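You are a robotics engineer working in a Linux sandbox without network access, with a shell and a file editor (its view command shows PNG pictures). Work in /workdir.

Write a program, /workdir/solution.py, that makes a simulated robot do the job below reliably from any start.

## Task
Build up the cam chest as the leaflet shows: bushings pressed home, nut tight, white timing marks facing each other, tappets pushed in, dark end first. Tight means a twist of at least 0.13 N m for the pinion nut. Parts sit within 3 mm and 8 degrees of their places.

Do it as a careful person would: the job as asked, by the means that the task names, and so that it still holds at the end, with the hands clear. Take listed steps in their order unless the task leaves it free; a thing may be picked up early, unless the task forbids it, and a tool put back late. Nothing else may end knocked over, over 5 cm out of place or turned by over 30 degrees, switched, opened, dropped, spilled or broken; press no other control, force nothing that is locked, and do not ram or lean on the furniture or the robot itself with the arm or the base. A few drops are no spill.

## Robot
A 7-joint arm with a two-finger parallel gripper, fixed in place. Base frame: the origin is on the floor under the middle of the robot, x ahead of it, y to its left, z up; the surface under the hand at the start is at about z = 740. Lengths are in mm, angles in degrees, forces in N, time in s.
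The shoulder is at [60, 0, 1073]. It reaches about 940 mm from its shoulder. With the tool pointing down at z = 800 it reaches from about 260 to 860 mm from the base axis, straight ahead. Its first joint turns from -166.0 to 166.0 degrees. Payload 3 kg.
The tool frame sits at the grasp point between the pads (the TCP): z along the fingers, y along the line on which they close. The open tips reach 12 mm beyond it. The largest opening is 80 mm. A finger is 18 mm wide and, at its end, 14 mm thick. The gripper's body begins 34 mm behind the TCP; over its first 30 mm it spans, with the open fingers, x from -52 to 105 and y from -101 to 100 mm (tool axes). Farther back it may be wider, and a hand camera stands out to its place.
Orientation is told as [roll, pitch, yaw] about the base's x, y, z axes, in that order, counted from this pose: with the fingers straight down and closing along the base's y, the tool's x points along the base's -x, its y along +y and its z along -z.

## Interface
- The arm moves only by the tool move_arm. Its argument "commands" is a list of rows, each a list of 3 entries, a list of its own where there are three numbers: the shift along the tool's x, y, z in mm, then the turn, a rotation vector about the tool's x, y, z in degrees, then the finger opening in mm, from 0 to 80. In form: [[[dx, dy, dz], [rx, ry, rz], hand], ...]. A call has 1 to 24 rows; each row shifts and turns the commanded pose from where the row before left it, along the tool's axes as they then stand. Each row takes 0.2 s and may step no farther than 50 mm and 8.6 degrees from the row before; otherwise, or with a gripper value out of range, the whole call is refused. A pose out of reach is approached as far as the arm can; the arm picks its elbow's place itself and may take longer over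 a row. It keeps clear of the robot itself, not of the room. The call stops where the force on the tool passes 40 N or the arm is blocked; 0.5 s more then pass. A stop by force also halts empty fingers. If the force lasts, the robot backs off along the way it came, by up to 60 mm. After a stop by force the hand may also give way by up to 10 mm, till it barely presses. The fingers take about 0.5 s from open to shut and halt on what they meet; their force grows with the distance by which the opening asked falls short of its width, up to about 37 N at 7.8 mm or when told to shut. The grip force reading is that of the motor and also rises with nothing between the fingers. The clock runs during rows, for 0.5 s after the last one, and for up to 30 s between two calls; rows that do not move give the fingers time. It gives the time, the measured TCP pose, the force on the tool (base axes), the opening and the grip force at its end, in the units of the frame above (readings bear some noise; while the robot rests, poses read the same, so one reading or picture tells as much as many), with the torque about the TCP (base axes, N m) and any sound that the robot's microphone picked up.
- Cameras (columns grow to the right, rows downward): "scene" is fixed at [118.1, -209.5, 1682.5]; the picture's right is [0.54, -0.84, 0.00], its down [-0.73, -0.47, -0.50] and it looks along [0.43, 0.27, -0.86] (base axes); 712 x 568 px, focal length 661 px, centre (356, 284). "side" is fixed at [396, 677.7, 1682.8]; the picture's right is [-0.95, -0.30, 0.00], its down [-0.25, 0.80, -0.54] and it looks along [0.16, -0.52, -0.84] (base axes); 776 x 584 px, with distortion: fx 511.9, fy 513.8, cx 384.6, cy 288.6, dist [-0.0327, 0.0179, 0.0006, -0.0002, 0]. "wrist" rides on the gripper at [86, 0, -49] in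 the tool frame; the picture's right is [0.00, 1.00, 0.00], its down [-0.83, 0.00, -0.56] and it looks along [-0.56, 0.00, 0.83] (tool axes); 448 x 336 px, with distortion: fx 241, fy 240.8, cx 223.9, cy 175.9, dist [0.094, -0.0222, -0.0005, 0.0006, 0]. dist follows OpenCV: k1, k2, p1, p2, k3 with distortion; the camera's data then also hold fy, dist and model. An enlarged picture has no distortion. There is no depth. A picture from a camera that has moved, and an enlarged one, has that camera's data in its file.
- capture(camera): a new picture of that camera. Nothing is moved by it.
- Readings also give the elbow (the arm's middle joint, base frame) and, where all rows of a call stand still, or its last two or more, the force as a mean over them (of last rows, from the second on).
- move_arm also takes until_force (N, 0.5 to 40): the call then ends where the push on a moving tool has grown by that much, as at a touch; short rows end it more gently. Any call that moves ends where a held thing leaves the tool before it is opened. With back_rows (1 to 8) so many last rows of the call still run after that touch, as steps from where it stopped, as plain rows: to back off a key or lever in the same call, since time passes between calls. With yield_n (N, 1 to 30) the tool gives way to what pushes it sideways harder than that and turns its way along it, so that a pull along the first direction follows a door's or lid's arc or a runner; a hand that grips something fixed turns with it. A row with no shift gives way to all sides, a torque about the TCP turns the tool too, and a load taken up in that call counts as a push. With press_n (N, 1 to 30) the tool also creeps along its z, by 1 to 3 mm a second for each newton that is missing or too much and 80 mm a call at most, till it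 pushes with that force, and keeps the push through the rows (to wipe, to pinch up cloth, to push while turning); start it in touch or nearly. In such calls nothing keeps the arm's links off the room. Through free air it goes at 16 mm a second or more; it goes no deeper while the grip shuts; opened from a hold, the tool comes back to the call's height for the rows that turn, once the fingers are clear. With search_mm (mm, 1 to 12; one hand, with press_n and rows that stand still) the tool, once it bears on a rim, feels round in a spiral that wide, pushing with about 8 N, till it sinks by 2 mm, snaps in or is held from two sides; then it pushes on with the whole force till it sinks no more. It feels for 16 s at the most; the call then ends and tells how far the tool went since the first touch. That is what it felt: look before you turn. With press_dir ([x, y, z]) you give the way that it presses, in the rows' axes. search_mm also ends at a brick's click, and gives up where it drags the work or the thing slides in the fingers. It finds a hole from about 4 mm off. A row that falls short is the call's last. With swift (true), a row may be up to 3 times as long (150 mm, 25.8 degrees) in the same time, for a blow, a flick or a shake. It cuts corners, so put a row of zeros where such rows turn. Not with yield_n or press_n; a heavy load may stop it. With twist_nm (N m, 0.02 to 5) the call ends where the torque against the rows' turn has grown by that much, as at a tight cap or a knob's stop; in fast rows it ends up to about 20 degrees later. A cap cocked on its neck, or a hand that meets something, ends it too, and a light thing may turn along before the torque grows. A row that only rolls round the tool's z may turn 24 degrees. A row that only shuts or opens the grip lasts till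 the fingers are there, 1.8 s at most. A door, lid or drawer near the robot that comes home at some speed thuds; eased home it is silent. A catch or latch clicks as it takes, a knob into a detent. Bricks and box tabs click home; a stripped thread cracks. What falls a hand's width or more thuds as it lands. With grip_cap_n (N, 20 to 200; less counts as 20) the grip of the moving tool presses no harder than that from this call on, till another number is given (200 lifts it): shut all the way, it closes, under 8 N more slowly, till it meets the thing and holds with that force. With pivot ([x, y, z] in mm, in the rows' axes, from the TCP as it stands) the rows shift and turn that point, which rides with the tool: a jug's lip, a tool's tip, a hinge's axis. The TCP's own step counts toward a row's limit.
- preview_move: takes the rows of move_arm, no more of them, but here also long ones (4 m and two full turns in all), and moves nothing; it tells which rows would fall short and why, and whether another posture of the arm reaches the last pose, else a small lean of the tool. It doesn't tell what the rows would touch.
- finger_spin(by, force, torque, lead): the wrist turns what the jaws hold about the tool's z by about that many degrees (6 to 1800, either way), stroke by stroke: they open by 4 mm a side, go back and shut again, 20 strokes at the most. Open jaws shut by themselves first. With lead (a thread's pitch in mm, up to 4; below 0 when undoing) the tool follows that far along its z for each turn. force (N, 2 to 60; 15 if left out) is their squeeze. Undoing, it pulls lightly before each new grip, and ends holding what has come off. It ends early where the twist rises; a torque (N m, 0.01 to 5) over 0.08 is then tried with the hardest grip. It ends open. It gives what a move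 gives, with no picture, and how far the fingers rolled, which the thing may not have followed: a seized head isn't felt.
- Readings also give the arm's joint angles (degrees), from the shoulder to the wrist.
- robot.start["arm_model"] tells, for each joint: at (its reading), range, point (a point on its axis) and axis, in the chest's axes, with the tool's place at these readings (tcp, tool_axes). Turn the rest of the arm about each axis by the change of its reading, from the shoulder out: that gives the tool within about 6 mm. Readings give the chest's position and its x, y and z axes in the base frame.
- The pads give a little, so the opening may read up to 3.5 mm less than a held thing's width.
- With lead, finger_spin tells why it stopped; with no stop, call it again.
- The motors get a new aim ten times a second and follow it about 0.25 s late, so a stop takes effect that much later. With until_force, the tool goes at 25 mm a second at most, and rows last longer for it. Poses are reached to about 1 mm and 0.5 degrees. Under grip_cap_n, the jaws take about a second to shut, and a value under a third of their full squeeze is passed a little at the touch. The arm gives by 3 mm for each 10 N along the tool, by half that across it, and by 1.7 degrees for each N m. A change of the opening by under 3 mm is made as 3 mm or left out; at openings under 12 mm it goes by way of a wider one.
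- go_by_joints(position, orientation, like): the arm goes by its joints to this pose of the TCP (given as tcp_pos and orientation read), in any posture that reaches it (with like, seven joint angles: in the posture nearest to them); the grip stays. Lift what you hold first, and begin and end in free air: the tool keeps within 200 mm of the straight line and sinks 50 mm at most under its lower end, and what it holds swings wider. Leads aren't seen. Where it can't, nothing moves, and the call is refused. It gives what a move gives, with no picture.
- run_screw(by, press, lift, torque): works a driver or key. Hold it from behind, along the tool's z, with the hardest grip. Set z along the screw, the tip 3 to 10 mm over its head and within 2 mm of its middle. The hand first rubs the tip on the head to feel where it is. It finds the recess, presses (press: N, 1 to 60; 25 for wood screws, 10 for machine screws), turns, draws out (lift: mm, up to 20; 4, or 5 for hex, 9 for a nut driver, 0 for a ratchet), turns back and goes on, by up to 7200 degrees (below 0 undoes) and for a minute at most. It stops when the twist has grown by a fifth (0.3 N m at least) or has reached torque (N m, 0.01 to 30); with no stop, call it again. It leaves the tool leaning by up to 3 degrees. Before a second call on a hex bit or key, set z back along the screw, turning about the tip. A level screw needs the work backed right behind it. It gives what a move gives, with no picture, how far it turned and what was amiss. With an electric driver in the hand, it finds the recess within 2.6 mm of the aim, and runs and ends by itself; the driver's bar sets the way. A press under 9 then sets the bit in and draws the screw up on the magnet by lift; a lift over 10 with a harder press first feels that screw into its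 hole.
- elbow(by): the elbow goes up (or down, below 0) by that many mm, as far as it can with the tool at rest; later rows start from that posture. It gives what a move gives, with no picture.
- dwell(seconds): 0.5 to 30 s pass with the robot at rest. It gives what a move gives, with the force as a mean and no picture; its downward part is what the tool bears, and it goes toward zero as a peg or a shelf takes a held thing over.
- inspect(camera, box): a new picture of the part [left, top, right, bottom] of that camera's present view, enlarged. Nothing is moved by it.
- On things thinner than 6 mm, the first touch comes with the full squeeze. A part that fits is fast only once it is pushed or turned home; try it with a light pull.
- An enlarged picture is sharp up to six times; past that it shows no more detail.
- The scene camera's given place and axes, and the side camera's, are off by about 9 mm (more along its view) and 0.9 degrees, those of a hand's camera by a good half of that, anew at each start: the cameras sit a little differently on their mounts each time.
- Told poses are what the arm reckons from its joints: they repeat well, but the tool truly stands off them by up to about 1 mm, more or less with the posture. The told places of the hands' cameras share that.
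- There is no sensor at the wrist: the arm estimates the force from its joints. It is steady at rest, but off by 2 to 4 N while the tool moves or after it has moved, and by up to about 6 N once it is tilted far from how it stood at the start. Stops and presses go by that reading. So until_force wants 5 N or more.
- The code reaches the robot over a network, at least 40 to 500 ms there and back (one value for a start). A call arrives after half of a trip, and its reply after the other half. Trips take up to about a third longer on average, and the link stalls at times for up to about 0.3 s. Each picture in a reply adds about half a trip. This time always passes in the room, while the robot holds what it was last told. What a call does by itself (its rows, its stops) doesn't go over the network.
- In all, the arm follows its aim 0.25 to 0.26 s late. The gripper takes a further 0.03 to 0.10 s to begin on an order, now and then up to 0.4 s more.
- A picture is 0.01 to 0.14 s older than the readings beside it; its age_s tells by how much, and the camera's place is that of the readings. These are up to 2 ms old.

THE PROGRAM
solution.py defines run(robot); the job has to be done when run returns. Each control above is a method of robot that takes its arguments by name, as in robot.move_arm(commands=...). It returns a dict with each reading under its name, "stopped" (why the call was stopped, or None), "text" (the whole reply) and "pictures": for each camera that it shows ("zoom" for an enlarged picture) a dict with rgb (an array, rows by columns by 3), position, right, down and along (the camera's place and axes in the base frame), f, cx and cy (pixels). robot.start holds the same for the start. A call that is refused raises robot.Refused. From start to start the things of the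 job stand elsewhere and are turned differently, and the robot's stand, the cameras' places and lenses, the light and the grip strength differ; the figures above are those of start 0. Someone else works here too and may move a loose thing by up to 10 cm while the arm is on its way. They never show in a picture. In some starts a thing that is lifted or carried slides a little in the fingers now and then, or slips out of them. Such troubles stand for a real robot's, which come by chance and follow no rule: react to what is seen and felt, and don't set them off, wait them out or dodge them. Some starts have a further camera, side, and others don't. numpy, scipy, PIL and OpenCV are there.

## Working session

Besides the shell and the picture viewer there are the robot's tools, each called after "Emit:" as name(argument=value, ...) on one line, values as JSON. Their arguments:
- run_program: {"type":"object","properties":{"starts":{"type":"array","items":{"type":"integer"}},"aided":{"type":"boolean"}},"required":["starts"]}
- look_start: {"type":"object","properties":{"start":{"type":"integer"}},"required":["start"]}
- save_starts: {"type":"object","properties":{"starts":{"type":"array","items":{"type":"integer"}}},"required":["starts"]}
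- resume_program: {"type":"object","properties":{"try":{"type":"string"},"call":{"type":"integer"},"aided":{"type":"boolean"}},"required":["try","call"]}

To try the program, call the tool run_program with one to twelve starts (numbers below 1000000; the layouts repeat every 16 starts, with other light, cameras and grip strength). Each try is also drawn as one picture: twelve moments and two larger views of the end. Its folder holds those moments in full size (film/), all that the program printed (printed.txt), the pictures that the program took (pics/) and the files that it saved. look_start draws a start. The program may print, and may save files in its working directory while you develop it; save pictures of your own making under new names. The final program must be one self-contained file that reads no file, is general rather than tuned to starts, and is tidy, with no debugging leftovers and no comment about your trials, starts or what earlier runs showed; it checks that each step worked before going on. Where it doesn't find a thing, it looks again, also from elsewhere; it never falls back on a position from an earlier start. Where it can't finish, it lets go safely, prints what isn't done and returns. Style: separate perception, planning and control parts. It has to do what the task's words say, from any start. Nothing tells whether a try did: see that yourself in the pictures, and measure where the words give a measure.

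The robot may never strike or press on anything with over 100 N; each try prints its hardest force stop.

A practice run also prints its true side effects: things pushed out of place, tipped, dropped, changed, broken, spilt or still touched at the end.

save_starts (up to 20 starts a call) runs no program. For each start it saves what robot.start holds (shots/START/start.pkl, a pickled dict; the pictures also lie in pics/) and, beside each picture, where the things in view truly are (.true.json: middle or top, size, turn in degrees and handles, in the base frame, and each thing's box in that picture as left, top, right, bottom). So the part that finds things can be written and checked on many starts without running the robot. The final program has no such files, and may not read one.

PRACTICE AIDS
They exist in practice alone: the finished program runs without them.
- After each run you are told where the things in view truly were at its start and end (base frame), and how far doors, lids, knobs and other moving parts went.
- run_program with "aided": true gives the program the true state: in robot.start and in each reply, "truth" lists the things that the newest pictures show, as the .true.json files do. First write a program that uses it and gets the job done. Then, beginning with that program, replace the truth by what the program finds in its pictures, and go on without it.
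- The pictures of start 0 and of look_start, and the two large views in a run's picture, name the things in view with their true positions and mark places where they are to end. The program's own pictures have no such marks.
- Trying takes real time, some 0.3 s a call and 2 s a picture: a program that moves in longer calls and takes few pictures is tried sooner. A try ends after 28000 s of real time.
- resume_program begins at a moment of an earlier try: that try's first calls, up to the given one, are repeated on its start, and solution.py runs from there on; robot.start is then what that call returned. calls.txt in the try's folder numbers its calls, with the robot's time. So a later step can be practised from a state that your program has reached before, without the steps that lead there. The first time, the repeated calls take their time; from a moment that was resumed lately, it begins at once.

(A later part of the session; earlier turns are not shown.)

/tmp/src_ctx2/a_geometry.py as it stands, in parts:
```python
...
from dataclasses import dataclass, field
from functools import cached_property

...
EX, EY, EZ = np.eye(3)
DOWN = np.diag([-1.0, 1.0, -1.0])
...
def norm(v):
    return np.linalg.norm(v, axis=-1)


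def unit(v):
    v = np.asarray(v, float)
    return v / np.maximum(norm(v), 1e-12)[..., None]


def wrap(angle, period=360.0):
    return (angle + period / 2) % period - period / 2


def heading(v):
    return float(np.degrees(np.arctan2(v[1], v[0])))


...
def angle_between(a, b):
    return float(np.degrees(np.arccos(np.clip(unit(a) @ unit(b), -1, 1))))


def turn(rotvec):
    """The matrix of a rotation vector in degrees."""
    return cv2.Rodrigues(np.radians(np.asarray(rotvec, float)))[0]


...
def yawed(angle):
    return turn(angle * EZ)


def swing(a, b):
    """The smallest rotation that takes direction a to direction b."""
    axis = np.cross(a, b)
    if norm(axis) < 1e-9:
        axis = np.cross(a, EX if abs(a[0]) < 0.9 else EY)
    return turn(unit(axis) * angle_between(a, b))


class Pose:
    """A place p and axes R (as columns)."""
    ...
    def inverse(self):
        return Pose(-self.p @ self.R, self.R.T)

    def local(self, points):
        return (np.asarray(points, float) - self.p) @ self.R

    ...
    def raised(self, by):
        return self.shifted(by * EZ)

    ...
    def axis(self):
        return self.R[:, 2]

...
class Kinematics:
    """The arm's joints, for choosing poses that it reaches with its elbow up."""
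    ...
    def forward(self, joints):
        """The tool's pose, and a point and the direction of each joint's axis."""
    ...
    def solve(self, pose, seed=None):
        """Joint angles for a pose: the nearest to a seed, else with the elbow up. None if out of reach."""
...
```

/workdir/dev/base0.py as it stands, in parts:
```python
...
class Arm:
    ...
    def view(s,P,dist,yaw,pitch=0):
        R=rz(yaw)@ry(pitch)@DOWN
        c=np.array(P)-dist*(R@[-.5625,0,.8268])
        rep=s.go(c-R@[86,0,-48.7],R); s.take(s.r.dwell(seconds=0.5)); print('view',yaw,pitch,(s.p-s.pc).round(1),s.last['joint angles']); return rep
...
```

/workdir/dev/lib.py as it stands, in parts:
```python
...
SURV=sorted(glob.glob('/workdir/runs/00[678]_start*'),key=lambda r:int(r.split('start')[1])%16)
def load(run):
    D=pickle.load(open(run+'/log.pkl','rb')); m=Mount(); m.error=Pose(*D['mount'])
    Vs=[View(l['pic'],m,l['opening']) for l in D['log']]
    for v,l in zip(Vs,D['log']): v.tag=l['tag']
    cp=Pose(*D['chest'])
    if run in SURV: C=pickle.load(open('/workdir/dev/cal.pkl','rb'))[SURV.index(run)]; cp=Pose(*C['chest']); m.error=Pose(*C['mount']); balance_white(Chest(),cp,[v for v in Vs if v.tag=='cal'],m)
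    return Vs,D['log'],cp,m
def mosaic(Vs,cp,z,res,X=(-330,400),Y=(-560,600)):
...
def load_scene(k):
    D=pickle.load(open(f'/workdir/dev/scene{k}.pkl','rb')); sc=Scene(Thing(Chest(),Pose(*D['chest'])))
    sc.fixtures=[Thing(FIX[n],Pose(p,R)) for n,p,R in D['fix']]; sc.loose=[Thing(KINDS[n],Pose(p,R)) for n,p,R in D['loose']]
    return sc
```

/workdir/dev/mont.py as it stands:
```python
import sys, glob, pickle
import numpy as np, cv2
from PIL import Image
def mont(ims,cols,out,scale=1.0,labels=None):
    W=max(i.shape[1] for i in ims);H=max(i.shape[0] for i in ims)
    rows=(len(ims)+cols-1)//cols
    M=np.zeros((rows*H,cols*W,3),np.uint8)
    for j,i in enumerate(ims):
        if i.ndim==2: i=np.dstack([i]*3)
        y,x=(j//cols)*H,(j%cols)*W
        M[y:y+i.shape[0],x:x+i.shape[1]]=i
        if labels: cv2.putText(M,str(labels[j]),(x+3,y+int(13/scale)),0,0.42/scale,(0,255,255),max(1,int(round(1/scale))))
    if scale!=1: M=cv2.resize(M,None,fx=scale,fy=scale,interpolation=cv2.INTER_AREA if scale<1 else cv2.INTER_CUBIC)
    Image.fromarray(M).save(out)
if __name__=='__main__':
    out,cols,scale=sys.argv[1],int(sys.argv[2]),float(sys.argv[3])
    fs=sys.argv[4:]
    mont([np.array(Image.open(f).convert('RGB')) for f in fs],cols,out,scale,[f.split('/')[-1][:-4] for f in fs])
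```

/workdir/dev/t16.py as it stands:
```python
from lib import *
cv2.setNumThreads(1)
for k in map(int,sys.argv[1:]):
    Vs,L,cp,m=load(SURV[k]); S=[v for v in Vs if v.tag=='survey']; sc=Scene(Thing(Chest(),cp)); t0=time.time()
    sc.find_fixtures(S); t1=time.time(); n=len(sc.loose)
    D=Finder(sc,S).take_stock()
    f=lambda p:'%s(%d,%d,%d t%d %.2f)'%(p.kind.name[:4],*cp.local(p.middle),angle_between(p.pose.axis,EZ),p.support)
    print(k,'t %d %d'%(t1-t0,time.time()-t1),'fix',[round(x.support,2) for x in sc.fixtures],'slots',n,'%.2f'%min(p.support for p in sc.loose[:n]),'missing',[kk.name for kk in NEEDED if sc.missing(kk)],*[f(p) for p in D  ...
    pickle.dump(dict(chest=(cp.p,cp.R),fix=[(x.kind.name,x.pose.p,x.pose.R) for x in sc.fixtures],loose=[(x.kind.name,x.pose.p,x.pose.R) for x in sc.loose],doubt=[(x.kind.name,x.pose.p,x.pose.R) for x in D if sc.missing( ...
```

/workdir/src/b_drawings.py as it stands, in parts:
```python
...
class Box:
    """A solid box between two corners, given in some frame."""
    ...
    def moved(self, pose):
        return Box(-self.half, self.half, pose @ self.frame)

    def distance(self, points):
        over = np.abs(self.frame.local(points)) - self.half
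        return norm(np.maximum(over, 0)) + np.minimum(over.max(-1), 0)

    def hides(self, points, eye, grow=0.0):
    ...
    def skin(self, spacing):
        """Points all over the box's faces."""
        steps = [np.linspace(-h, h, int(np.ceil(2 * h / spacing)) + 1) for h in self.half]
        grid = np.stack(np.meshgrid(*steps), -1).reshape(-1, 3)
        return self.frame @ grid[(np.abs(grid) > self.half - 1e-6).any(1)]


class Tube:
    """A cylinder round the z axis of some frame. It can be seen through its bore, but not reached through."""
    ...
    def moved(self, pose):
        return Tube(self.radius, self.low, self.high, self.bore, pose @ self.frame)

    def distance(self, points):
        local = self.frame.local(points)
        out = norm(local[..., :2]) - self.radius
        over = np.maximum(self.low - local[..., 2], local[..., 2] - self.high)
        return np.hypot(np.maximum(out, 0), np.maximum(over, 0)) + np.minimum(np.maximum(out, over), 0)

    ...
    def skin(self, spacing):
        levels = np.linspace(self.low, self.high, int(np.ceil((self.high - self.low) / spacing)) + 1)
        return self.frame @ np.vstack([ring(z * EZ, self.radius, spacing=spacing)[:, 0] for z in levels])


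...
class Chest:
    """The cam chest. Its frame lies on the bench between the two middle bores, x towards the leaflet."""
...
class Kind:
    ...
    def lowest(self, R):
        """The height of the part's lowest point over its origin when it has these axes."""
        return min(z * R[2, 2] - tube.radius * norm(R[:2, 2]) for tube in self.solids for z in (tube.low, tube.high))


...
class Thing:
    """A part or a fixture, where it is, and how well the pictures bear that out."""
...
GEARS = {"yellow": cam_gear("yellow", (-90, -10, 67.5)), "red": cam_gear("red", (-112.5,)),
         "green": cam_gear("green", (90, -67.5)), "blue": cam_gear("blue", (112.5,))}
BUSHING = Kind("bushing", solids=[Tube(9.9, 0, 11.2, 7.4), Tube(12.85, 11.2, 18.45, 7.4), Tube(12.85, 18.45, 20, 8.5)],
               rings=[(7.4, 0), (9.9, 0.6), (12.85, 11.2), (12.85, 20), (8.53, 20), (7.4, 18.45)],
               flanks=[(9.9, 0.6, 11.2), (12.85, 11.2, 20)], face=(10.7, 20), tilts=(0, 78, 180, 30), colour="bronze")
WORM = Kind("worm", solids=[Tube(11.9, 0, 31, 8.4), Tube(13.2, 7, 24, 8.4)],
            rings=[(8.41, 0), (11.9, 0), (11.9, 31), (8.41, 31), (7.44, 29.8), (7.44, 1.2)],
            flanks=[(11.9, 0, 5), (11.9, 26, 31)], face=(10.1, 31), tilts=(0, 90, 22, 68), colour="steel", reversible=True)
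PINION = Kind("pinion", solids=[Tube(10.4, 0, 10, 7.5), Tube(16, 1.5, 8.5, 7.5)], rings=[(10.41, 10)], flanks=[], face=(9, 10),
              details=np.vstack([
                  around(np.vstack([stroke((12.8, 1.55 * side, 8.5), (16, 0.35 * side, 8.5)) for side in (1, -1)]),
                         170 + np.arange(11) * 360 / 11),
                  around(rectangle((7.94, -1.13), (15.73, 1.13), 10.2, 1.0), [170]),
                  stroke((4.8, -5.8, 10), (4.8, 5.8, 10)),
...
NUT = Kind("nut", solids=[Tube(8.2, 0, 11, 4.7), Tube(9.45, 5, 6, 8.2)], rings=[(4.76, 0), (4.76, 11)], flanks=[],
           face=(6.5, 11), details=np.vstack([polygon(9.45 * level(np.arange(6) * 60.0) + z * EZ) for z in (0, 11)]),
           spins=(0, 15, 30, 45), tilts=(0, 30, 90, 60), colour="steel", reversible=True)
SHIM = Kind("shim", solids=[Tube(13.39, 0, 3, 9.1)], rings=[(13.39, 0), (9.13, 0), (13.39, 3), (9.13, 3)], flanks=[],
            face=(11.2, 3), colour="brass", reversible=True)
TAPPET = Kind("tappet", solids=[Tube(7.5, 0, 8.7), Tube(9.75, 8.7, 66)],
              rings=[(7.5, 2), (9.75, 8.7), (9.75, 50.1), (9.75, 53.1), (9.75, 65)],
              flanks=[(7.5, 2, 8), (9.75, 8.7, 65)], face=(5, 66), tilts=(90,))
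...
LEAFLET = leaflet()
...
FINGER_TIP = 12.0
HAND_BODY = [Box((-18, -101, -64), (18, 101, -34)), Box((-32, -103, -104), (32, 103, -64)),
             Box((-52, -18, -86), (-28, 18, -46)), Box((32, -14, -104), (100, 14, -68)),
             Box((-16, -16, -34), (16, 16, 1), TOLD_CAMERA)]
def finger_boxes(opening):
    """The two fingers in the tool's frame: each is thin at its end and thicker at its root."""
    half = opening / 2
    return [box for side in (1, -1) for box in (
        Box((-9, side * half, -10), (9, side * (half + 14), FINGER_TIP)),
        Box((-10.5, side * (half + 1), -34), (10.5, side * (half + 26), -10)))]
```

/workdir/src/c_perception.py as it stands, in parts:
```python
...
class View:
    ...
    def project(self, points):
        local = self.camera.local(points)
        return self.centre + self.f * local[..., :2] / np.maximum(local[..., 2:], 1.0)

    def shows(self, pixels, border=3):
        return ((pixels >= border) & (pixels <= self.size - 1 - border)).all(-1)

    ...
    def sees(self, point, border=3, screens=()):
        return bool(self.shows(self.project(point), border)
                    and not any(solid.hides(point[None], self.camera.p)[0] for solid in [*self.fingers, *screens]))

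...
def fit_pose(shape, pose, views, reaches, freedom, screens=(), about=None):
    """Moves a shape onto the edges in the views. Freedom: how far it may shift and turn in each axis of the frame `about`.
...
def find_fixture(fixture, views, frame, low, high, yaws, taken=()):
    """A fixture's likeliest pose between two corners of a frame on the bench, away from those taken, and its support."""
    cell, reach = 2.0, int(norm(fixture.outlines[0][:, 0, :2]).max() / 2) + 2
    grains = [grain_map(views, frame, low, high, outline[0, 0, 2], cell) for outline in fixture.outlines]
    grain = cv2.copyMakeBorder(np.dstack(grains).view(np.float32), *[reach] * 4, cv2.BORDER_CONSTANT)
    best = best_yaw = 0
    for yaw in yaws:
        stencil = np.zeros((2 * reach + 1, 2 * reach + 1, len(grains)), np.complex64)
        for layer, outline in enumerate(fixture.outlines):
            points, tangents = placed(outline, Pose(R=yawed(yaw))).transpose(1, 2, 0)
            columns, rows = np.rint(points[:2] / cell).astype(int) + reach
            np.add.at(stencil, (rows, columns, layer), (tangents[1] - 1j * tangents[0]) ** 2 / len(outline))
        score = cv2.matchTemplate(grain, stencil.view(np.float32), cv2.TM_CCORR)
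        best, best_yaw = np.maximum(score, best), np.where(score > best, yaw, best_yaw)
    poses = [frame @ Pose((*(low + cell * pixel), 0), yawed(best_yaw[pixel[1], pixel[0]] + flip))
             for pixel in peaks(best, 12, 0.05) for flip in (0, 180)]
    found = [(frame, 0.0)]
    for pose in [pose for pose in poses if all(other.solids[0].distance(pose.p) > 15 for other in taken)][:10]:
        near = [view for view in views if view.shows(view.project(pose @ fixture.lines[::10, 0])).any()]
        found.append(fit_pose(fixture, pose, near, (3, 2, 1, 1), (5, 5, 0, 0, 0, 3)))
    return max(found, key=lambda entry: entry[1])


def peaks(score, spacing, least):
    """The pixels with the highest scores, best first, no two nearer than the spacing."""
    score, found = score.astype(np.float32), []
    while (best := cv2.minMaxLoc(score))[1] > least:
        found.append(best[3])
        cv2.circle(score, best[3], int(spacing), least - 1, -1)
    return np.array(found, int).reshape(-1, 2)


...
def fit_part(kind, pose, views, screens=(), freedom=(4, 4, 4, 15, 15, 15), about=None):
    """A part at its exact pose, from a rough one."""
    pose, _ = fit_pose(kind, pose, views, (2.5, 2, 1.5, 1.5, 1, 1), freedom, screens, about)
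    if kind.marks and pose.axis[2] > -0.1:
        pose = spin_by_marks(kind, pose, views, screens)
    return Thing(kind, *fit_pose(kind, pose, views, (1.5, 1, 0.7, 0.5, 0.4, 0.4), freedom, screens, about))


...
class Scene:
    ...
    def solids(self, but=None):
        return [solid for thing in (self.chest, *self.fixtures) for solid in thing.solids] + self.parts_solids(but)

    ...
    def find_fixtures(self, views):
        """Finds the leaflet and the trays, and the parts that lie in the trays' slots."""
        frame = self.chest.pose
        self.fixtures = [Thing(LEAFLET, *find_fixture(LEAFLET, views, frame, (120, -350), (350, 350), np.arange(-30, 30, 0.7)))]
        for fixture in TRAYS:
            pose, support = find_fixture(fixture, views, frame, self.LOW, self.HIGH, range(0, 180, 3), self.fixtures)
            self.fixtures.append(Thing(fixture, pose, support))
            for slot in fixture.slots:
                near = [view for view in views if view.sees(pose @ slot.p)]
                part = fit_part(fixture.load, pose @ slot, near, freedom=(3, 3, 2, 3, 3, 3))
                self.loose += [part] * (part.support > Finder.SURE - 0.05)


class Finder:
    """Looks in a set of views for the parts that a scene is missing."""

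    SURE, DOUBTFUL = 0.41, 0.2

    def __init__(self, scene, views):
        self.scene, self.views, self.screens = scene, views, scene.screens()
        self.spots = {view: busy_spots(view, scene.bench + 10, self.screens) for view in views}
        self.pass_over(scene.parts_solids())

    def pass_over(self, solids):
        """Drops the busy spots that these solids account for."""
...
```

View /tmp/v.png

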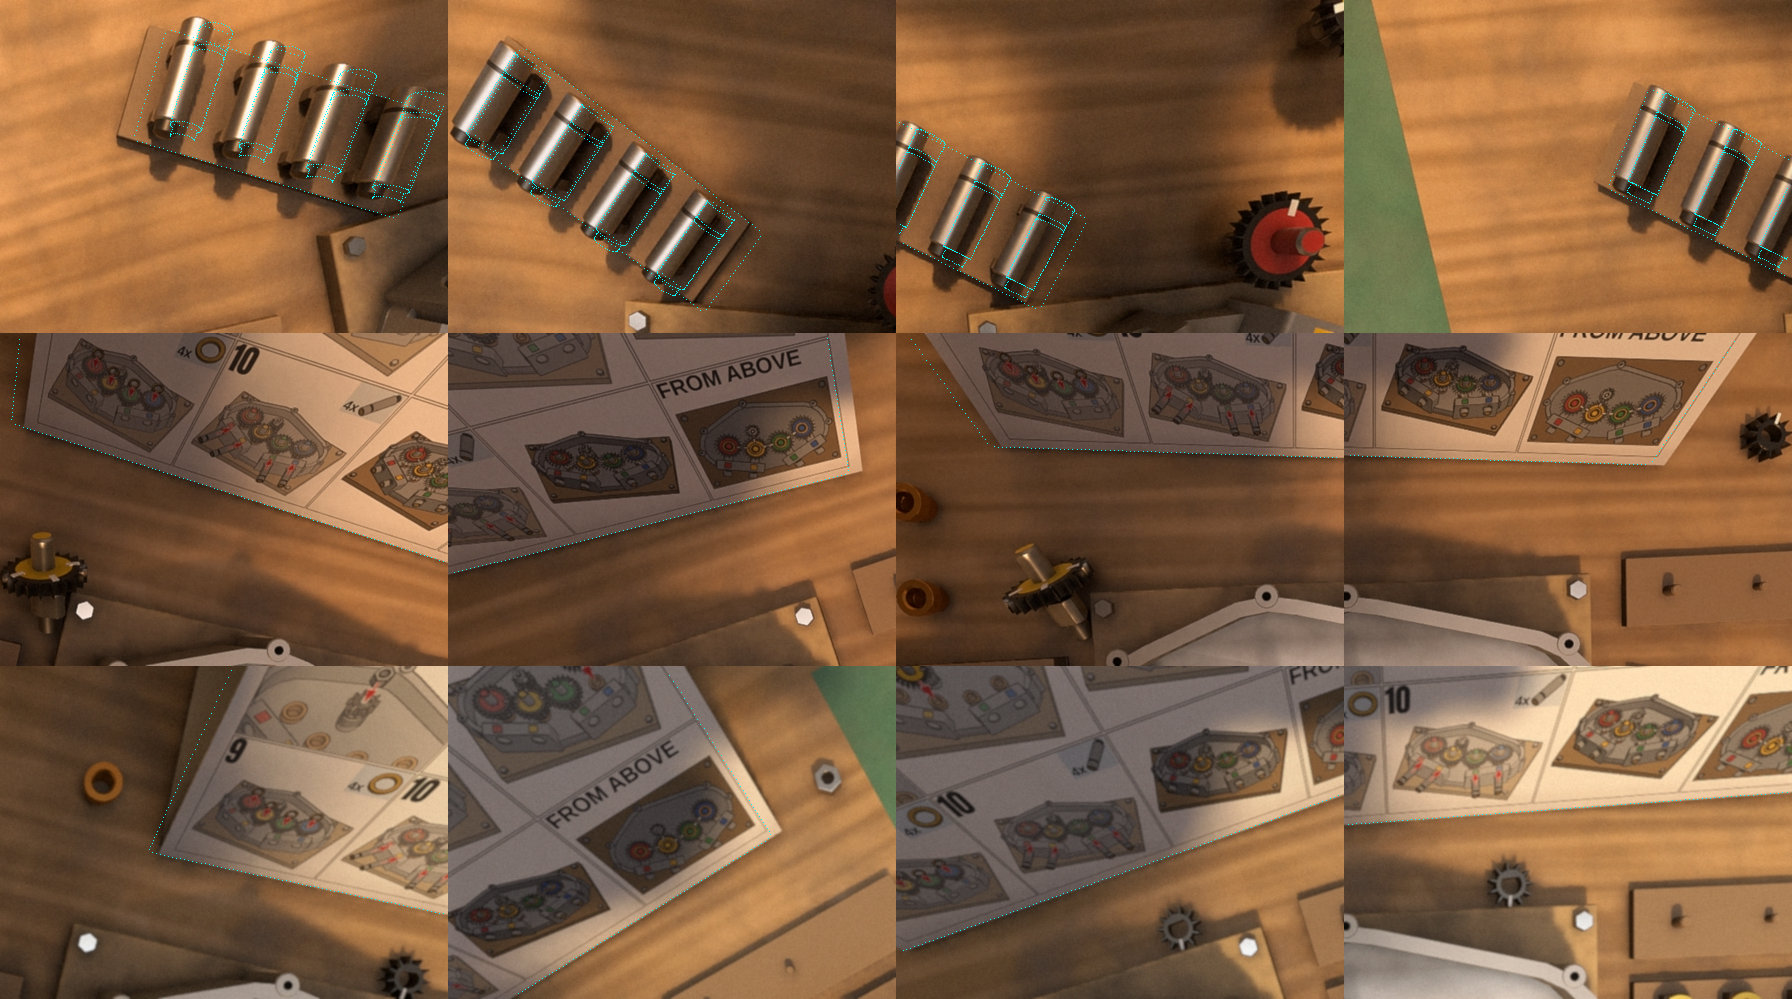

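```bash
cd /workdir; python3 - <<'E'
s=open('src/c_perception.py').read()
old=s[s.index("    found = [(frame, 0.0)]\n"):s.index('def peaks(')]
new='''    poses = [pose for pose in poses if all(other.solids[0].distance(pose.p) > 15 for other in taken)]

    def best_fit(starts):
        fits = []
        for pose in starts:
            near = [view for view in views if view.shows(view.project(pose @ fixture.lines[::10, 0])).mean() > 0.2]
            fits.append(Thing(fixture, *fit_pose(fixture, pose, near, (3, 2, 1, 1), (8, 8, 0, 0, 0, 3))))
        return max(fits, key=lambda fit: fit.support)

    rough = best_fit(poses[:6] or [frame]).pose
    return best_fit([rough @ Pose((x, y, 0)) for x, y in itertools.product((0, -8, 8), repeat=2)])


'''
s=s.replace(old,new)
s=s.replace('''"""A fixture's likeliest pose between two corners of a frame on the bench, away from those taken, and its support."""''','''"""A fixture where it is likeliest between two corners of a frame on the bench, away from those taken."""''')
s=s.replace("self.fixtures = [Thing(LEAFLET, *find_fixture(LEAFLET, views, frame, (120, -350), (350, 350), np.arange(-30, 30, 0.7)))]","self.fixtures = [find_fixture(LEAFLET, views, frame, (120, -350), (350, 350), np.arange(-30, 30, 0.7))]")
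old=s[s.index("            pose, support = find_fixture(fixture, views, frame, self.LOW"):s.index("class Finder:")]
new='''            self.fixtures.append(find_fixture(fixture, views, frame, self.LOW, self.HIGH, range(0, 180, 3), self.fixtures))
            for pose in [self.fixtures[-1].pose @ slot for slot in fixture.slots]:
                part = fit_part(fixture.load, pose, [view for view in views if view.sees(pose.p)], freedom=(3, 3, 2, 3, 3, 3))
                if part.support > Finder.PRESENT:
                    self.loose.append(part)


'''
s=s.replace(old,new).replace("SURE, DOUBTFUL = 0.41, 0.2","SURE, PRESENT, DOUBTFUL = 0.41, 0.33, 0.2")
open('src/c_perception.py','w').write(s)
E
cd dev; export OMP_NUM_THREADS=1; (timeout 560 python3 t16.py 7 11 > /tmp/t4a.txt 2>&1 &) ; timeout 560 python3 t16.py 10 13 > /tmp/t4b.txt 2>&1; sleep 15; cat /tmp/t4a.txt /tmp/t4b.txt
```

```text
7 t 19 22 fix [0.78, 0.45, 0.71, 0.64, 0.57, 0.48] slots 8 0.41 missing [] weakest bush(134,479,10 t0 0.48)
11 t 19 35 fix [0.91, 0.55, 0.75, 0.69, 0.65, 0.55] slots 8 0.48 missing [] weakest worm(130,-151,12 t90 0.52)
10 t 20 30 fix [0.76, 0.51, 0.71, 0.67, 0.53, 0.55] slots 8 0.46 missing [] weakest yell(113,169,22 t59 0.46)
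13 t 20 20 fix [0.72, 0.47, 0.64, 0.64, 0.5, 0.49] slots 8 0.44 missing [] weakest blue(-100,-35,23 t59 0.48)
```

```bash
cd /workdir/dev; cat > v4.py <<'E'
from lib import *
Vs,L,cp,m=load('/workdir/runs/009_start12')
out=[]
for v,l in zip(Vs,L):
    if l['tag'] in('pre','held','heldw') : print(l['tag'],l['opening'])
P=[(v,l) for v,l in zip(Vs,L) if l['tag']=='pre']
for v,l in P[:2]:
    T=Pose(l['p'],l['R']); h=l['opening']/2
    for s in (1,-1):
        xs=np.arange(-16,16,.08); zs=np.arange(-20,18,.08)
        G=np.stack([np.tile(xs,(len(zs),1)),np.full((len(zs),len(xs)),s*h),np.tile(zs[:,None],(1,len(xs)))],-1)
        im=cv2.remap(v.rgb,v.project(T@G).astype(np.float32),None,cv2.INTER_CUBIC); im=(255*(im/255.)**.45).astype(np.uint8)
        for z in (-10,-5,0,5,10,12): im[int((z+20)/.08),::8]=(0,255,255)
        for x in (-9,0,9): im[::8,int((x+16)/.08)]=(0,255,255)
        out.append(im)
H=[v for v,l in zip(Vs,L) if l['tag']=='held']
b=np.hstack([cv2.resize((255*(v.rgb/255.)**.5).astype(np.uint8),(800,595)) for v in (P[0][0],H[1])])
cv2.imwrite('/tmp/v.png',np.vstack([np.hstack(out),b])[...,::-1])
E
OMP_NUM_THREADS=1 timeout 200 python3 v4.py
```

```text
pre 44.8
pre 44.8
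held 0.0
held 0.0
heldw 0.0
pre 45.2
pre 45.2
held 25.1
held 25.1
heldw 25.1
```

View /tmp/v.png

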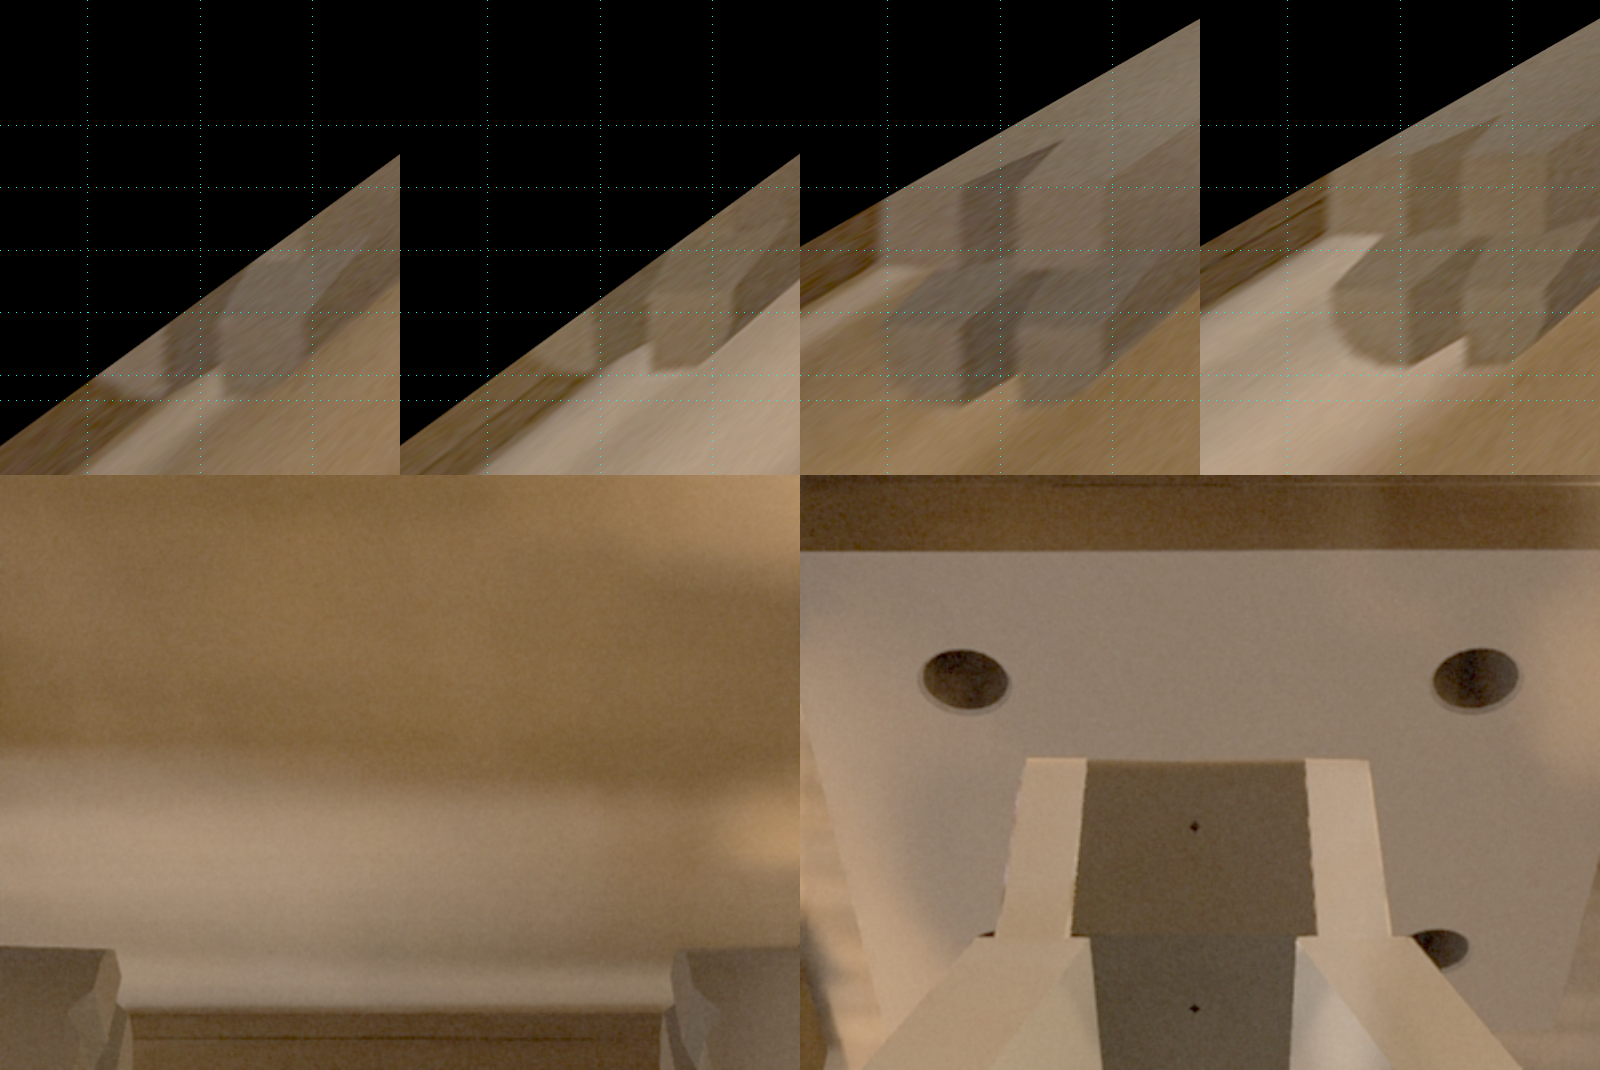

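```bash
cd /workdir; cat > src/d_planning.py <<'E'


# ======================================================================================
# Planning
# ======================================================================================

@dataclass
class Grip:
    """How a sort of part is taken: across its axis, at some height on it.

    Bites: how far the tips may reach past that point, best first. Leans: the angles between hand and axis with which it
    can be fitted. Sides: the headings that it offers, if not all. Slack: the tilt from which it rights itself when put down.
    """

    height: float
    width: float
    bites: tuple
    leans: tuple = (0,)
    sides: tuple = ()
    slack: float = 0.0

    @property
    def opening(self):
        return self.width + 9

    def hold(self, side, lean, bite):
        """The part's pose in the tool's frame. A leaning hand takes a low part with its lower corner."""
        R = yawed(side) @ turn(lean * EY) @ DOWN
        aside = -np.clip(10 * R[2, 0], -5, 5) if self.height < 8 else 0
        return Pose(self.height * EZ - R @ (aside, 0, FINGER_TIP - bite), R).inverse()


GRIPS = {
    BUSHING: Grip(15.6, 25.2, (9, 6, 4, 2.5), slack=20),
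    WORM: Grip(23, 25, (6, 4), slack=12),
    PINION: Grip(5, 31, (3.3, 2, 0.7), sides=tuple(80 + np.arange(22) * 180 / 11), slack=15),
    NUT: Grip(5.5, 16.4, (3.7, 2.5, 1), sides=tuple(range(0, 360, 60)), slack=15),
    SHIM: Grip(1.5, 26.3, (3.7, 0.7), slack=10),
    TAPPET: Grip(56, 18.8, (9.5, 8), leans=(90, -90), slack=0),
    **dict.fromkeys(GEARS.values(), Grip(63, 15.5, (9.5, 7, 5), leans=(0, 20, -20, 30, -30, 40, -40))),
}


@dataclass
class Move:
    """Take a part with this hold, and let go of it at the target: in its place, or on the bench for a new hold."""

    hold: Pose
    target: Pose
    final: bool


class Obstacles:
    """Boxes and tubes, stacked for measuring many distances at once."""

    def __init__(self, solids):
        frames, self.halves, self.radii = zip(*(solid.as_prism() for solid in solids))
        self.places, self.axes = np.array([f.p for f in frames]), np.array([f.R for f in frames])
        self.halves, self.radii = np.array(self.halves), np.array(self.radii)

    def distances(self, points, chosen=slice(None)):
        """An array (solids, points)."""
        over = (np.abs((points - self.places[chosen, None]) @ self.axes[chosen]) - self.halves[chosen, None]).clip(0)
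        return np.hypot((np.hypot(over[..., 0], over[..., 1]) - self.radii[chosen, None]).clip(0), over[..., 2])

    def gaps(self, points, within=40):
        """The gaps between a cloud of points and the solids near it."""
        middle = points.mean(0, keepdims=True)
        near = self.distances(middle)[:, 0] < norm(points - middle).max() + within
        return self.distances(points, near).min(1)


@cache
def finger_points(opening):
    return np.vstack([box.skin(4) for box in finger_boxes(opening)])


BODY_POINTS = np.vstack([box.skin(spacing) for box, spacing in zip(HAND_BODY, (8, 16, 10, 14, 11))])


class Planner:
    """Chooses holds, places to put things down and routes that keep the hand and the arm clear of the scene."""

    HOVER = 200

    def __init__(self, kinematics, scene):
        self.kinematics, self.scene = kinematics, scene

    def hover(self, tool):
        """The pose over that one from which a held part clears all that is on the bench."""
        return tool.raised(max(0, self.scene.bench + self.HOVER - tool.p[2]))

    def arm_gap(self, joints, obstacles):
        """The least room round the hand's neck, the wrist and the forearm."""
        tool, points, _ = self.kinematics.forward(joints)
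        balls = np.vstack([tool @ np.outer((-130, -170, -215), EZ), np.linspace(points[4], points[3], 5)])
        room = np.minimum(obstacles.distances(balls).min(0), balls[:, 2] - self.scene.bench)
        return (room - (50, 52, 65, 95, 90, 80, 80, 90)).min()

    def cost(self, tool, opening, obstacles):
        """How awkward a pose of the hand is: infinite where it would touch something or is out of reach."""
        tilt = angle_between(tool.axis, -EZ)
        fingers, body = tool @ finger_points(opening), tool @ BODY_POINTS
        if tilt > 66 or fingers[:, 2].min() < self.scene.bench + 0.7 or body[:, 2].min() < self.scene.bench + 8:
            return np.inf
        finger_gaps = obstacles.gaps(fingers) - 1
        if (finger_gaps < 0).any() or ((body_gaps := obstacles.gaps(body) - 6) < 0).any():
            return np.inf
        joints = self.kinematics.solve(tool)
        margin = self.kinematics.margin(joints) - 3
        if margin < 0 or (arm_gap := self.arm_gap(joints, obstacles)) < 0:
            return np.inf
        margin = min(margin, self.kinematics.margin(self.kinematics.solve(self.hover(tool), joints)) - 3)
        tight = np.exp(-np.r_[finger_gaps / 3, body_gaps / 8, arm_gap / 20, margin / 10]).sum()
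        return tight + tilt / 30 if margin > 0 else np.inf

    def picks(self, part, leans, obstacles):
        """The holds with these leans in which a part can be picked up, best first."""
        grip, found = GRIPS[part.kind], []
        own = Obstacles(part.solids)
        for lean, side in itertools.product(leans, grip.sides or heading(part.pose.R[2]) + np.arange(0, 360, 10)):
            for rank, bite in enumerate(grip.bites):
                hold = grip.hold(side, lean, bite)
                tool = part.pose @ hold.inverse()
                cost = self.cost(tool, grip.opening, obstacles)
                hand = tool @ np.vstack([finger_points(grip.opening), BODY_POINTS])
                if cost < np.inf and all(own.distances(hand + lift * EZ).min() > 1.2 for lift in (0, 5, 12, 25)):
                    found.append((cost + 1.5 * rank + abs(lean) / 60, hold))
        return [hold for _, hold in sorted(found, key=lambda entry: entry[0])]

    def best_target(self, kind, hold, targets, obstacles):
        """The target that a part in this hold is best brought to, or None."""
        costs = [self.cost(target @ hold.inverse(), GRIPS[kind].opening, obstacles) for target in targets]
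        return targets[np.argmin(costs)] if min(costs, default=np.inf) < np.inf else None

    def free_spots(self, obstacles, count=3):
        """Roomy places on the bench that are easy to reach."""
        spots = self.scene.chest.pose @ np.array(list(itertools.product(range(-230, 151, 20), range(-350, 451, 20), [0])))
        reach = norm((spots - self.kinematics.shoulder)[:, :2])
        worth = obstacles.distances(spots + 10 * EZ).min(0).clip(0, 110) - 0.3 * (np.abs(reach - 500) - 70).clip(0)
        found = []
        for _ in range(count):
            found.append(spots[worth.argmax()])
            worth[norm(spots - found[-1]) < 90] = -np.inf
        return found

    def put_downs(self, kind, hold, tilt, obstacles):
        """Poses on the bench, best first, from which a part in this hold settles with that tilt."""
        grip, found = GRIPS[kind], []
        pitches = sorted(np.arange(-60, 60.1, 1), key=abs)
        misses = [abs(angle_between(turn(pitch * EY) @ DOWN @ hold.axis, EZ) - tilt) for pitch in pitches]
        options = {next(((pitch, miss) for pitch, miss in zip(pitches, misses) if miss <= 1.5 + share * grip.slack), None)
                   for share in (0, 0.5, 1)} - {None}
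        for (pitch, miss), spot, yaw in itertools.product(options, self.free_spots(obstacles) if options else (), range(0, 360, 30)):
            R = yawed(yaw) @ turn(pitch * EY) @ DOWN @ hold.R
            target = Pose(spot - R @ kind.middle * (1, 1, 0) + (0.5 - kind.lowest(R)) * EZ, R)
            found.append((self.cost(target @ hold.inverse(), grip.opening, obstacles) + miss / 12, target))
        return [target for cost, target in sorted(found, key=lambda entry: entry[0]) if cost < np.inf]

    def next_move(self, part, goals, obstacles, regrasps):
        """The first move of a way to bring a part to one of the goals with so many changes of hold, or None."""
        kind = part.kind
        if regrasps == 0:
            for lean in GRIPS[kind].leans:
                for hold in self.picks(part, [lean], obstacles):
                    if target := self.best_target(kind, hold, goals, obstacles):
                        return Move(hold, target, True)
            return None
        tried = set()
        for hold in self.picks(part, range(-90, 91, 10), obstacles):
            if (key := tuple(np.r_[hold.p, 10 * hold.axis].round())) not in tried:
                tried.add(key)
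                for target in self.put_downs(kind, hold, kind.tilts[:regrasps][-1], obstacles)[:4]:
                    if self.next_move(Thing(kind, settled(kind, target, kind.tilts[:regrasps][-1])), goals, obstacles, regrasps - 1):
                        return Move(hold, target, False)
        return None

    def plan(self, part, goals):
        obstacles = Obstacles(self.scene.solids(but=part))
        return next(filter(None, (self.next_move(part, goals, obstacles, regrasps) for regrasps in range(3))), None)

    def is_clear(self, start, end, opening, load, obstacles):
        """Whether the joints can go straight from one posture to another."""
        for joints in np.linspace(start, end, 2 + int(np.abs(end - start).max() / 5))[1:]:
            hand = self.kinematics.forward(joints)[0] @ np.vstack([finger_points(opening)[::3], BODY_POINTS[::3], *load])
            if (obstacles.gaps(hand) < 12).any() or hand[:, 2].min() < self.scene.bench + 60 or self.arm_gap(joints, obstacles) < 0:
                return False
        return True

    def route(self, joints, goal, opening, load=()):
        """Poses with their postures by way of which the arm gets to a goal, or None."""
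        obstacles = Obstacles(self.scene.solids())

        def drawn_in(pose):
            out = (pose.p - self.kinematics.shoulder) * (1, 1, 0)
            place = pose.p - out + unit(out) * np.clip(norm(out), 400, 500)
            return Pose((*place[:2], self.scene.bench + 330), swing(pose.axis, -EZ) @ pose.R)

        here = self.kinematics.forward(joints)[0]
        for stops in ([], [drawn_in(goal)], [drawn_in(here)], [drawn_in(here), drawn_in(goal)],
                      [here.raised(150), drawn_in(goal)], [drawn_in(here), goal.raised(150)]):
            postures = [joints] + [self.kinematics.solve(pose) for pose in (*stops, goal)]
            if (all(self.kinematics.margin(posture) > 1 for posture in postures[1:])
                    and all(self.is_clear(a, b, opening, load, obstacles) for a, b in itertools.pairwise(postures))):
                return list(zip((*stops, goal), postures[1:]))
        return None


def settled(kind, pose, tilt):
    """Where a part that is let go of just over the bench comes to rest with that tilt."""
    R = swing(pose.axis, yawed(heading(pose.axis)) @ turn(tilt * EY) @ EZ) @ pose.R
    return Pose(pose.p, R).raised(kind.lowest(pose.R) - 0.5 - kind.lowest(R))


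@dataclass
class Step:
    """One part to be fitted: its home, how far it slides into it, and how far short of home it is let go of."""

    name: str
    kind: Kind
    home: Pose
    stroke: float
    short: float = 0.0
    spins: tuple = tuple(range(0, 360, 10))

    @property
    def goals(self):
        return [self.home @ Pose(self.short * EZ, yawed(spin)) for spin in self.spins]


def leaflet_steps(chest):
    """The job in the leaflet's order, for a chest at that pose."""
    def over(place, height):
        return chest @ Pose(place + height * EZ)

    seats, shaft = Chest.SEATS, Chest.SHAFT
    guide = Pose((-12.5, 0, Chest.GUIDE_HEIGHT), turn(-90 * EY))
    return [*(Step(f"{name} bushing", BUSHING, over(seat.p, 29), 11) for name, seat in seats.items()),
            Step("worm", WORM, over(shaft, 40), 55),
            Step("pinion", PINION, over(shaft, 71), 24, spins=(0,)),
            Step("nut", NUT, over(shaft, 81), 14),
            *(Step(gear.name, gear, over(seats[name].p, 32), 17, spins=(0,)) for name, gear in GEARS.items()),
            *(Step(f"{name} shim", SHIM, over(seat.p, 82), 23, short=4) for name, seat in seats.items()),
            *(Step(f"{name} tappet", TAPPET, chest @ seat @ guide, 48, short=8, spins=(0, 180)) for name, seat in seats.items())]
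E
python3 - <<'E'
s=open('/workdir/src/b_drawings.py').read()
s=s.replace('''        return Box(-self.half, self.half, pose @ self.frame)
''','''        return Box(-self.half, self.half, pose @ self.frame)

    def as_prism(self):
        """A frame, half the sides of a box, and how far its upright sides are rounded outward."""
        return self.frame, self.half, 0.0
''')
s=s.replace('''        return Tube(self.radius, self.low, self.high, self.bore, pose @ self.frame)
''','''        return Tube(self.radius, self.low, self.high, self.bore, pose @ self.frame)

    def as_prism(self):
        return self.frame @ Pose((self.low + self.high) / 2 * EZ), (self.high - self.low) / 2 * EZ, self.radius
''')
open('/workdir/src/b_drawings.py','w').write(s)
s=open('/workdir/src/a_geometry.py').read()
s=s.replace("from functools import cached_property","from functools import cache, cached_property")
open('/workdir/src/a_geometry.py','w').write(s)
E
cat > dev/t17.py <<'E'
from lib import *
K=Kinematics(pickle.load(open('/workdir/shots/1/start.pkl','rb')))
def desc(T,cp): return 'tilt%d yaw%d'%(angle_between(T.axis,-EZ),wrap(heading(swing(T.axis,-EZ)@-T.R[:,0])-cp.yaw))
for k in map(int,sys.argv[1:]):
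    sc=load_scene(k); P=Planner(K,sc); cp=sc.chest.pose; print('==',k); t00=time.time()
    for st in leaflet_steps(cp):
        parts=[p for p in sc.loose if p.kind is st.kind]
        if parts:
            part=min(parts,key=lambda p:norm(p.middle-cp.p)); log=[]; t=time.time(); s0='%s at %s tilt %d r%d'%(st.name,cp.local(part.middle).round(),angle_between(part.pose.axis,EZ),norm((part.middle-K.shoulder)[:2])); odd=False
            for i in range(4):
                mv=P.plan(part,st.goals)
                if not mv: log.append('FAIL'); odd=True; break
                lean=heading(mv.hold.axis[[2,0]]*(-1,1)); odd|=(not mv.final) or (abs(lean)>1 and st.kind is not TAPPET) or angle_between((part.pose@mv.hold.inverse()).axis,-EZ)>8
                log.append('[%s lean%d bite%.1f -> %s %s]'%(desc(part.pose@mv.hold.inverse(),cp),round(lean),12-(mv.hold@(GRIPS[st.kind].height*EZ))[2],desc(mv.target@mv.hold.inverse(),cp),'' if mv.final else '%s t%d'%(cp.local(mv.target.p)[:2].round(),angle_between(mv.target.axis,EZ))))
                if mv.final: break
                tl=min(st.kind.tilts[:2],key=lambda x:abs(x-angle_between(mv.target.axis,EZ))); part.pose=settled(st.kind,mv.target,tl)
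            if odd: print('  ',s0,*log,'%.1fs'%(time.time()-t),flush=True)
            sc.loose.remove(part)
        sc.fitted.append(Thing(st.kind,st.home))
    print('   total',round(time.time()-t00))
E
cd dev; OMP_NUM_THREADS=1 timeout 500 python3 t17.py 0 12
```

```text
(no output)
```

```bash
cd /workdir/dev; cat > t18.py <<'E'
from lib import *
K=Kinematics(pickle.load(open('/workdir/shots/1/start.pkl','rb')))
sc=load_scene(12); P=Planner(K,sc); cp=sc.chest.pose
print(len(BODY_POINTS),len(finger_points(30)))
for st in leaflet_steps(cp):
    part=min([p for p in sc.loose if p.kind is st.kind],key=lambda p:norm(p.middle-cp.p)); ob=Obstacles(sc.solids(part)); t=time.time(); g=GRIPS[st.kind]
    H=P.picks(part,[g.leans[0]],ob); t1=time.time()
    print(st.name,len(H),round(t1-t,2),[sum(P.cost(T@g.hold(0,g.leans[0],b).inverse(),g.opening,ob)<np.inf for T in st.goals) for b in g.bites],round(time.time()-t1,2),flush=True)
    sc.loose.remove(part); sc.fitted.append(Thing(st.kind,st.home))
E
OMP_NUM_THREADS=1 timeout 100 python3 t18.py
```

```text
932 784
red bushing 42 0.28 [0, 0, 0, 0] 0.08
yellow bushing 63 0.36 [0, 0, 0, np.int64(10)] 0.11
green bushing 128 0.44 [0, 0, 0, np.int64(12)] 0.12
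blue bushing 84 0.33 [0, 0, 0, np.int64(5)] 0.1
worm 8 0.14 [np.int64(32), np.int64(32)] 0.27
pinion 48 0.18 [np.int64(1), np.int64(1), np.int64(1)] 0.01
nut 0 0.01 [np.int64(32), np.int64(32), np.int64(32)] 0.42
yellow cam gear 96 0.38 [np.int64(1), np.int64(1), np.int64(1)] 0.01
red cam gear 96 0.46 [np.int64(1), np.int64(1), np.int64(1)] 0.01
green cam gear 96 0.38 [np.int64(1), np.int64(1), np.int64(1)] 0.01
blue cam gear 96 0.48 [np.int64(1), np.int64(1), np.int64(1)] 0.01
red shim 8 0.19 [np.int64(32), np.int64(32)] 0.36
yellow shim 44 0.24 [np.int64(25), np.int64(25)] 0.41
green shim 52 0.22 [np.int64(32), np.int64(32)] 0.49
blue shim 64 0.24 [np.int64(32), np.int64(32)] 0.35
red tappet 2 0.02 [np.int64(1), np.int64(1)] 0.01
yellow tappet 2 0.02 [np.int64(1), np.int64(1)] 0.01
green tappet 2 0.02 [np.int64(1), np.int64(1)] 0.01
blue tappet 2 0.02 [np.int64(1), np.int64(1)] 0.01
```

```bash
cd /workdir/dev; cat > v4.py <<'E'
from lib import *
Vs,L,cp,m=load('/workdir/runs/009_start12')
v,l=[(v,l) for v,l in zip(Vs,L) if l['tag']=='heldw'][1]
T=Pose(l['p'],l['R']); h=l['opening']/2
ys=np.arange(-50,50,.1); zs=np.arange(-40,30,.1)
G=np.stack([np.full((len(zs),len(ys)),9.5),np.tile(ys,(len(zs),1)),np.tile(zs[:,None],(1,len(ys)))],-1)
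im=cv2.remap(v.rgb,v.project(T@G).astype(np.float32),None,cv2.INTER_CUBIC); im=(255*(im/255.)**.6).astype(np.uint8)
for z in (-30,-20,-10,0,12): im[int((z+40)/.1),::6]=(0,255,255)
for y in (h,h+14,h+20,h+26): im[::6,int((y+50)/.1)]=(0,255,255)
cv2.imwrite('/tmp/v.png',im[...,::-1])
E
OMP_NUM_THREADS=1 timeout 200 python3 v4.py
```

```text
(no output)
```

View /tmp/v.png

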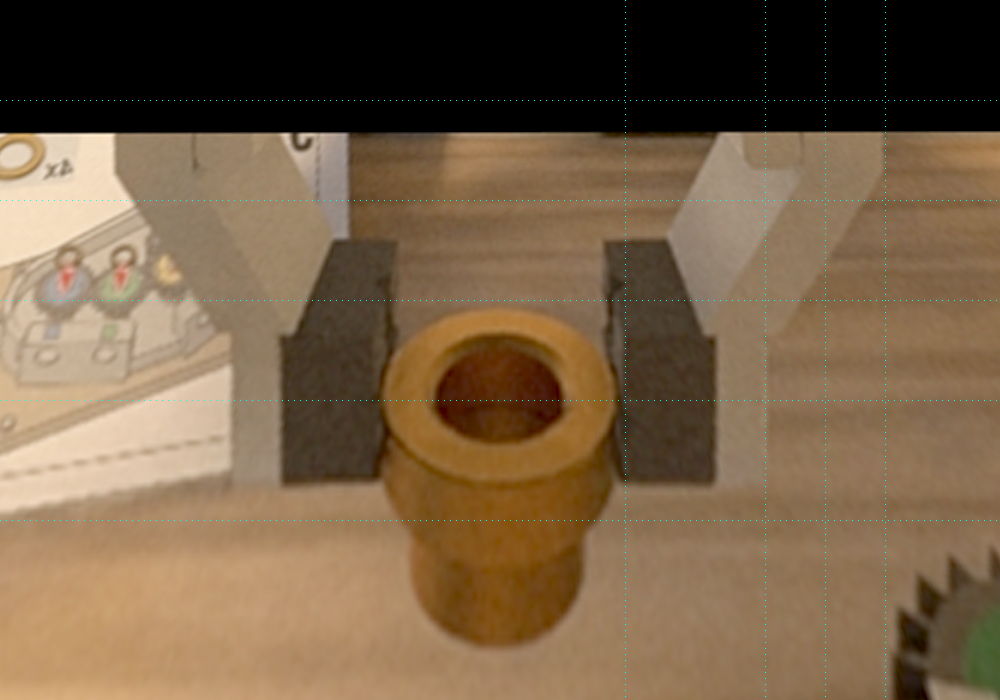

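```bash
cd /workdir/dev; cat > v4.py <<'E'
from lib import *
Vs,L,cp,m=load(SURV[9]); S=[v for v in Vs if v.tag=='cal']; res=.25; X=(-85,125); Y=(-155,155)
im=mosaic(S,cp,72.5,res,X,Y); xs=np.arange(X[1],X[0],-res); ys=np.arange(Y[1],Y[0],-res)
P=np.stack([*np.meshgrid(xs,ys,indexing='ij'),np.full((len(xs),len(ys)),70)],-1)
d=np.min([s.distance(P) for s in Chest().solids],0); im[np.abs(d)<.13]=(0,255,255)
cv2.imwrite('/tmp/v.png',im[...,::-1])
E
OMP_NUM_THREADS=1 timeout 200 python3 v4.py
```

```text
(no output)
```

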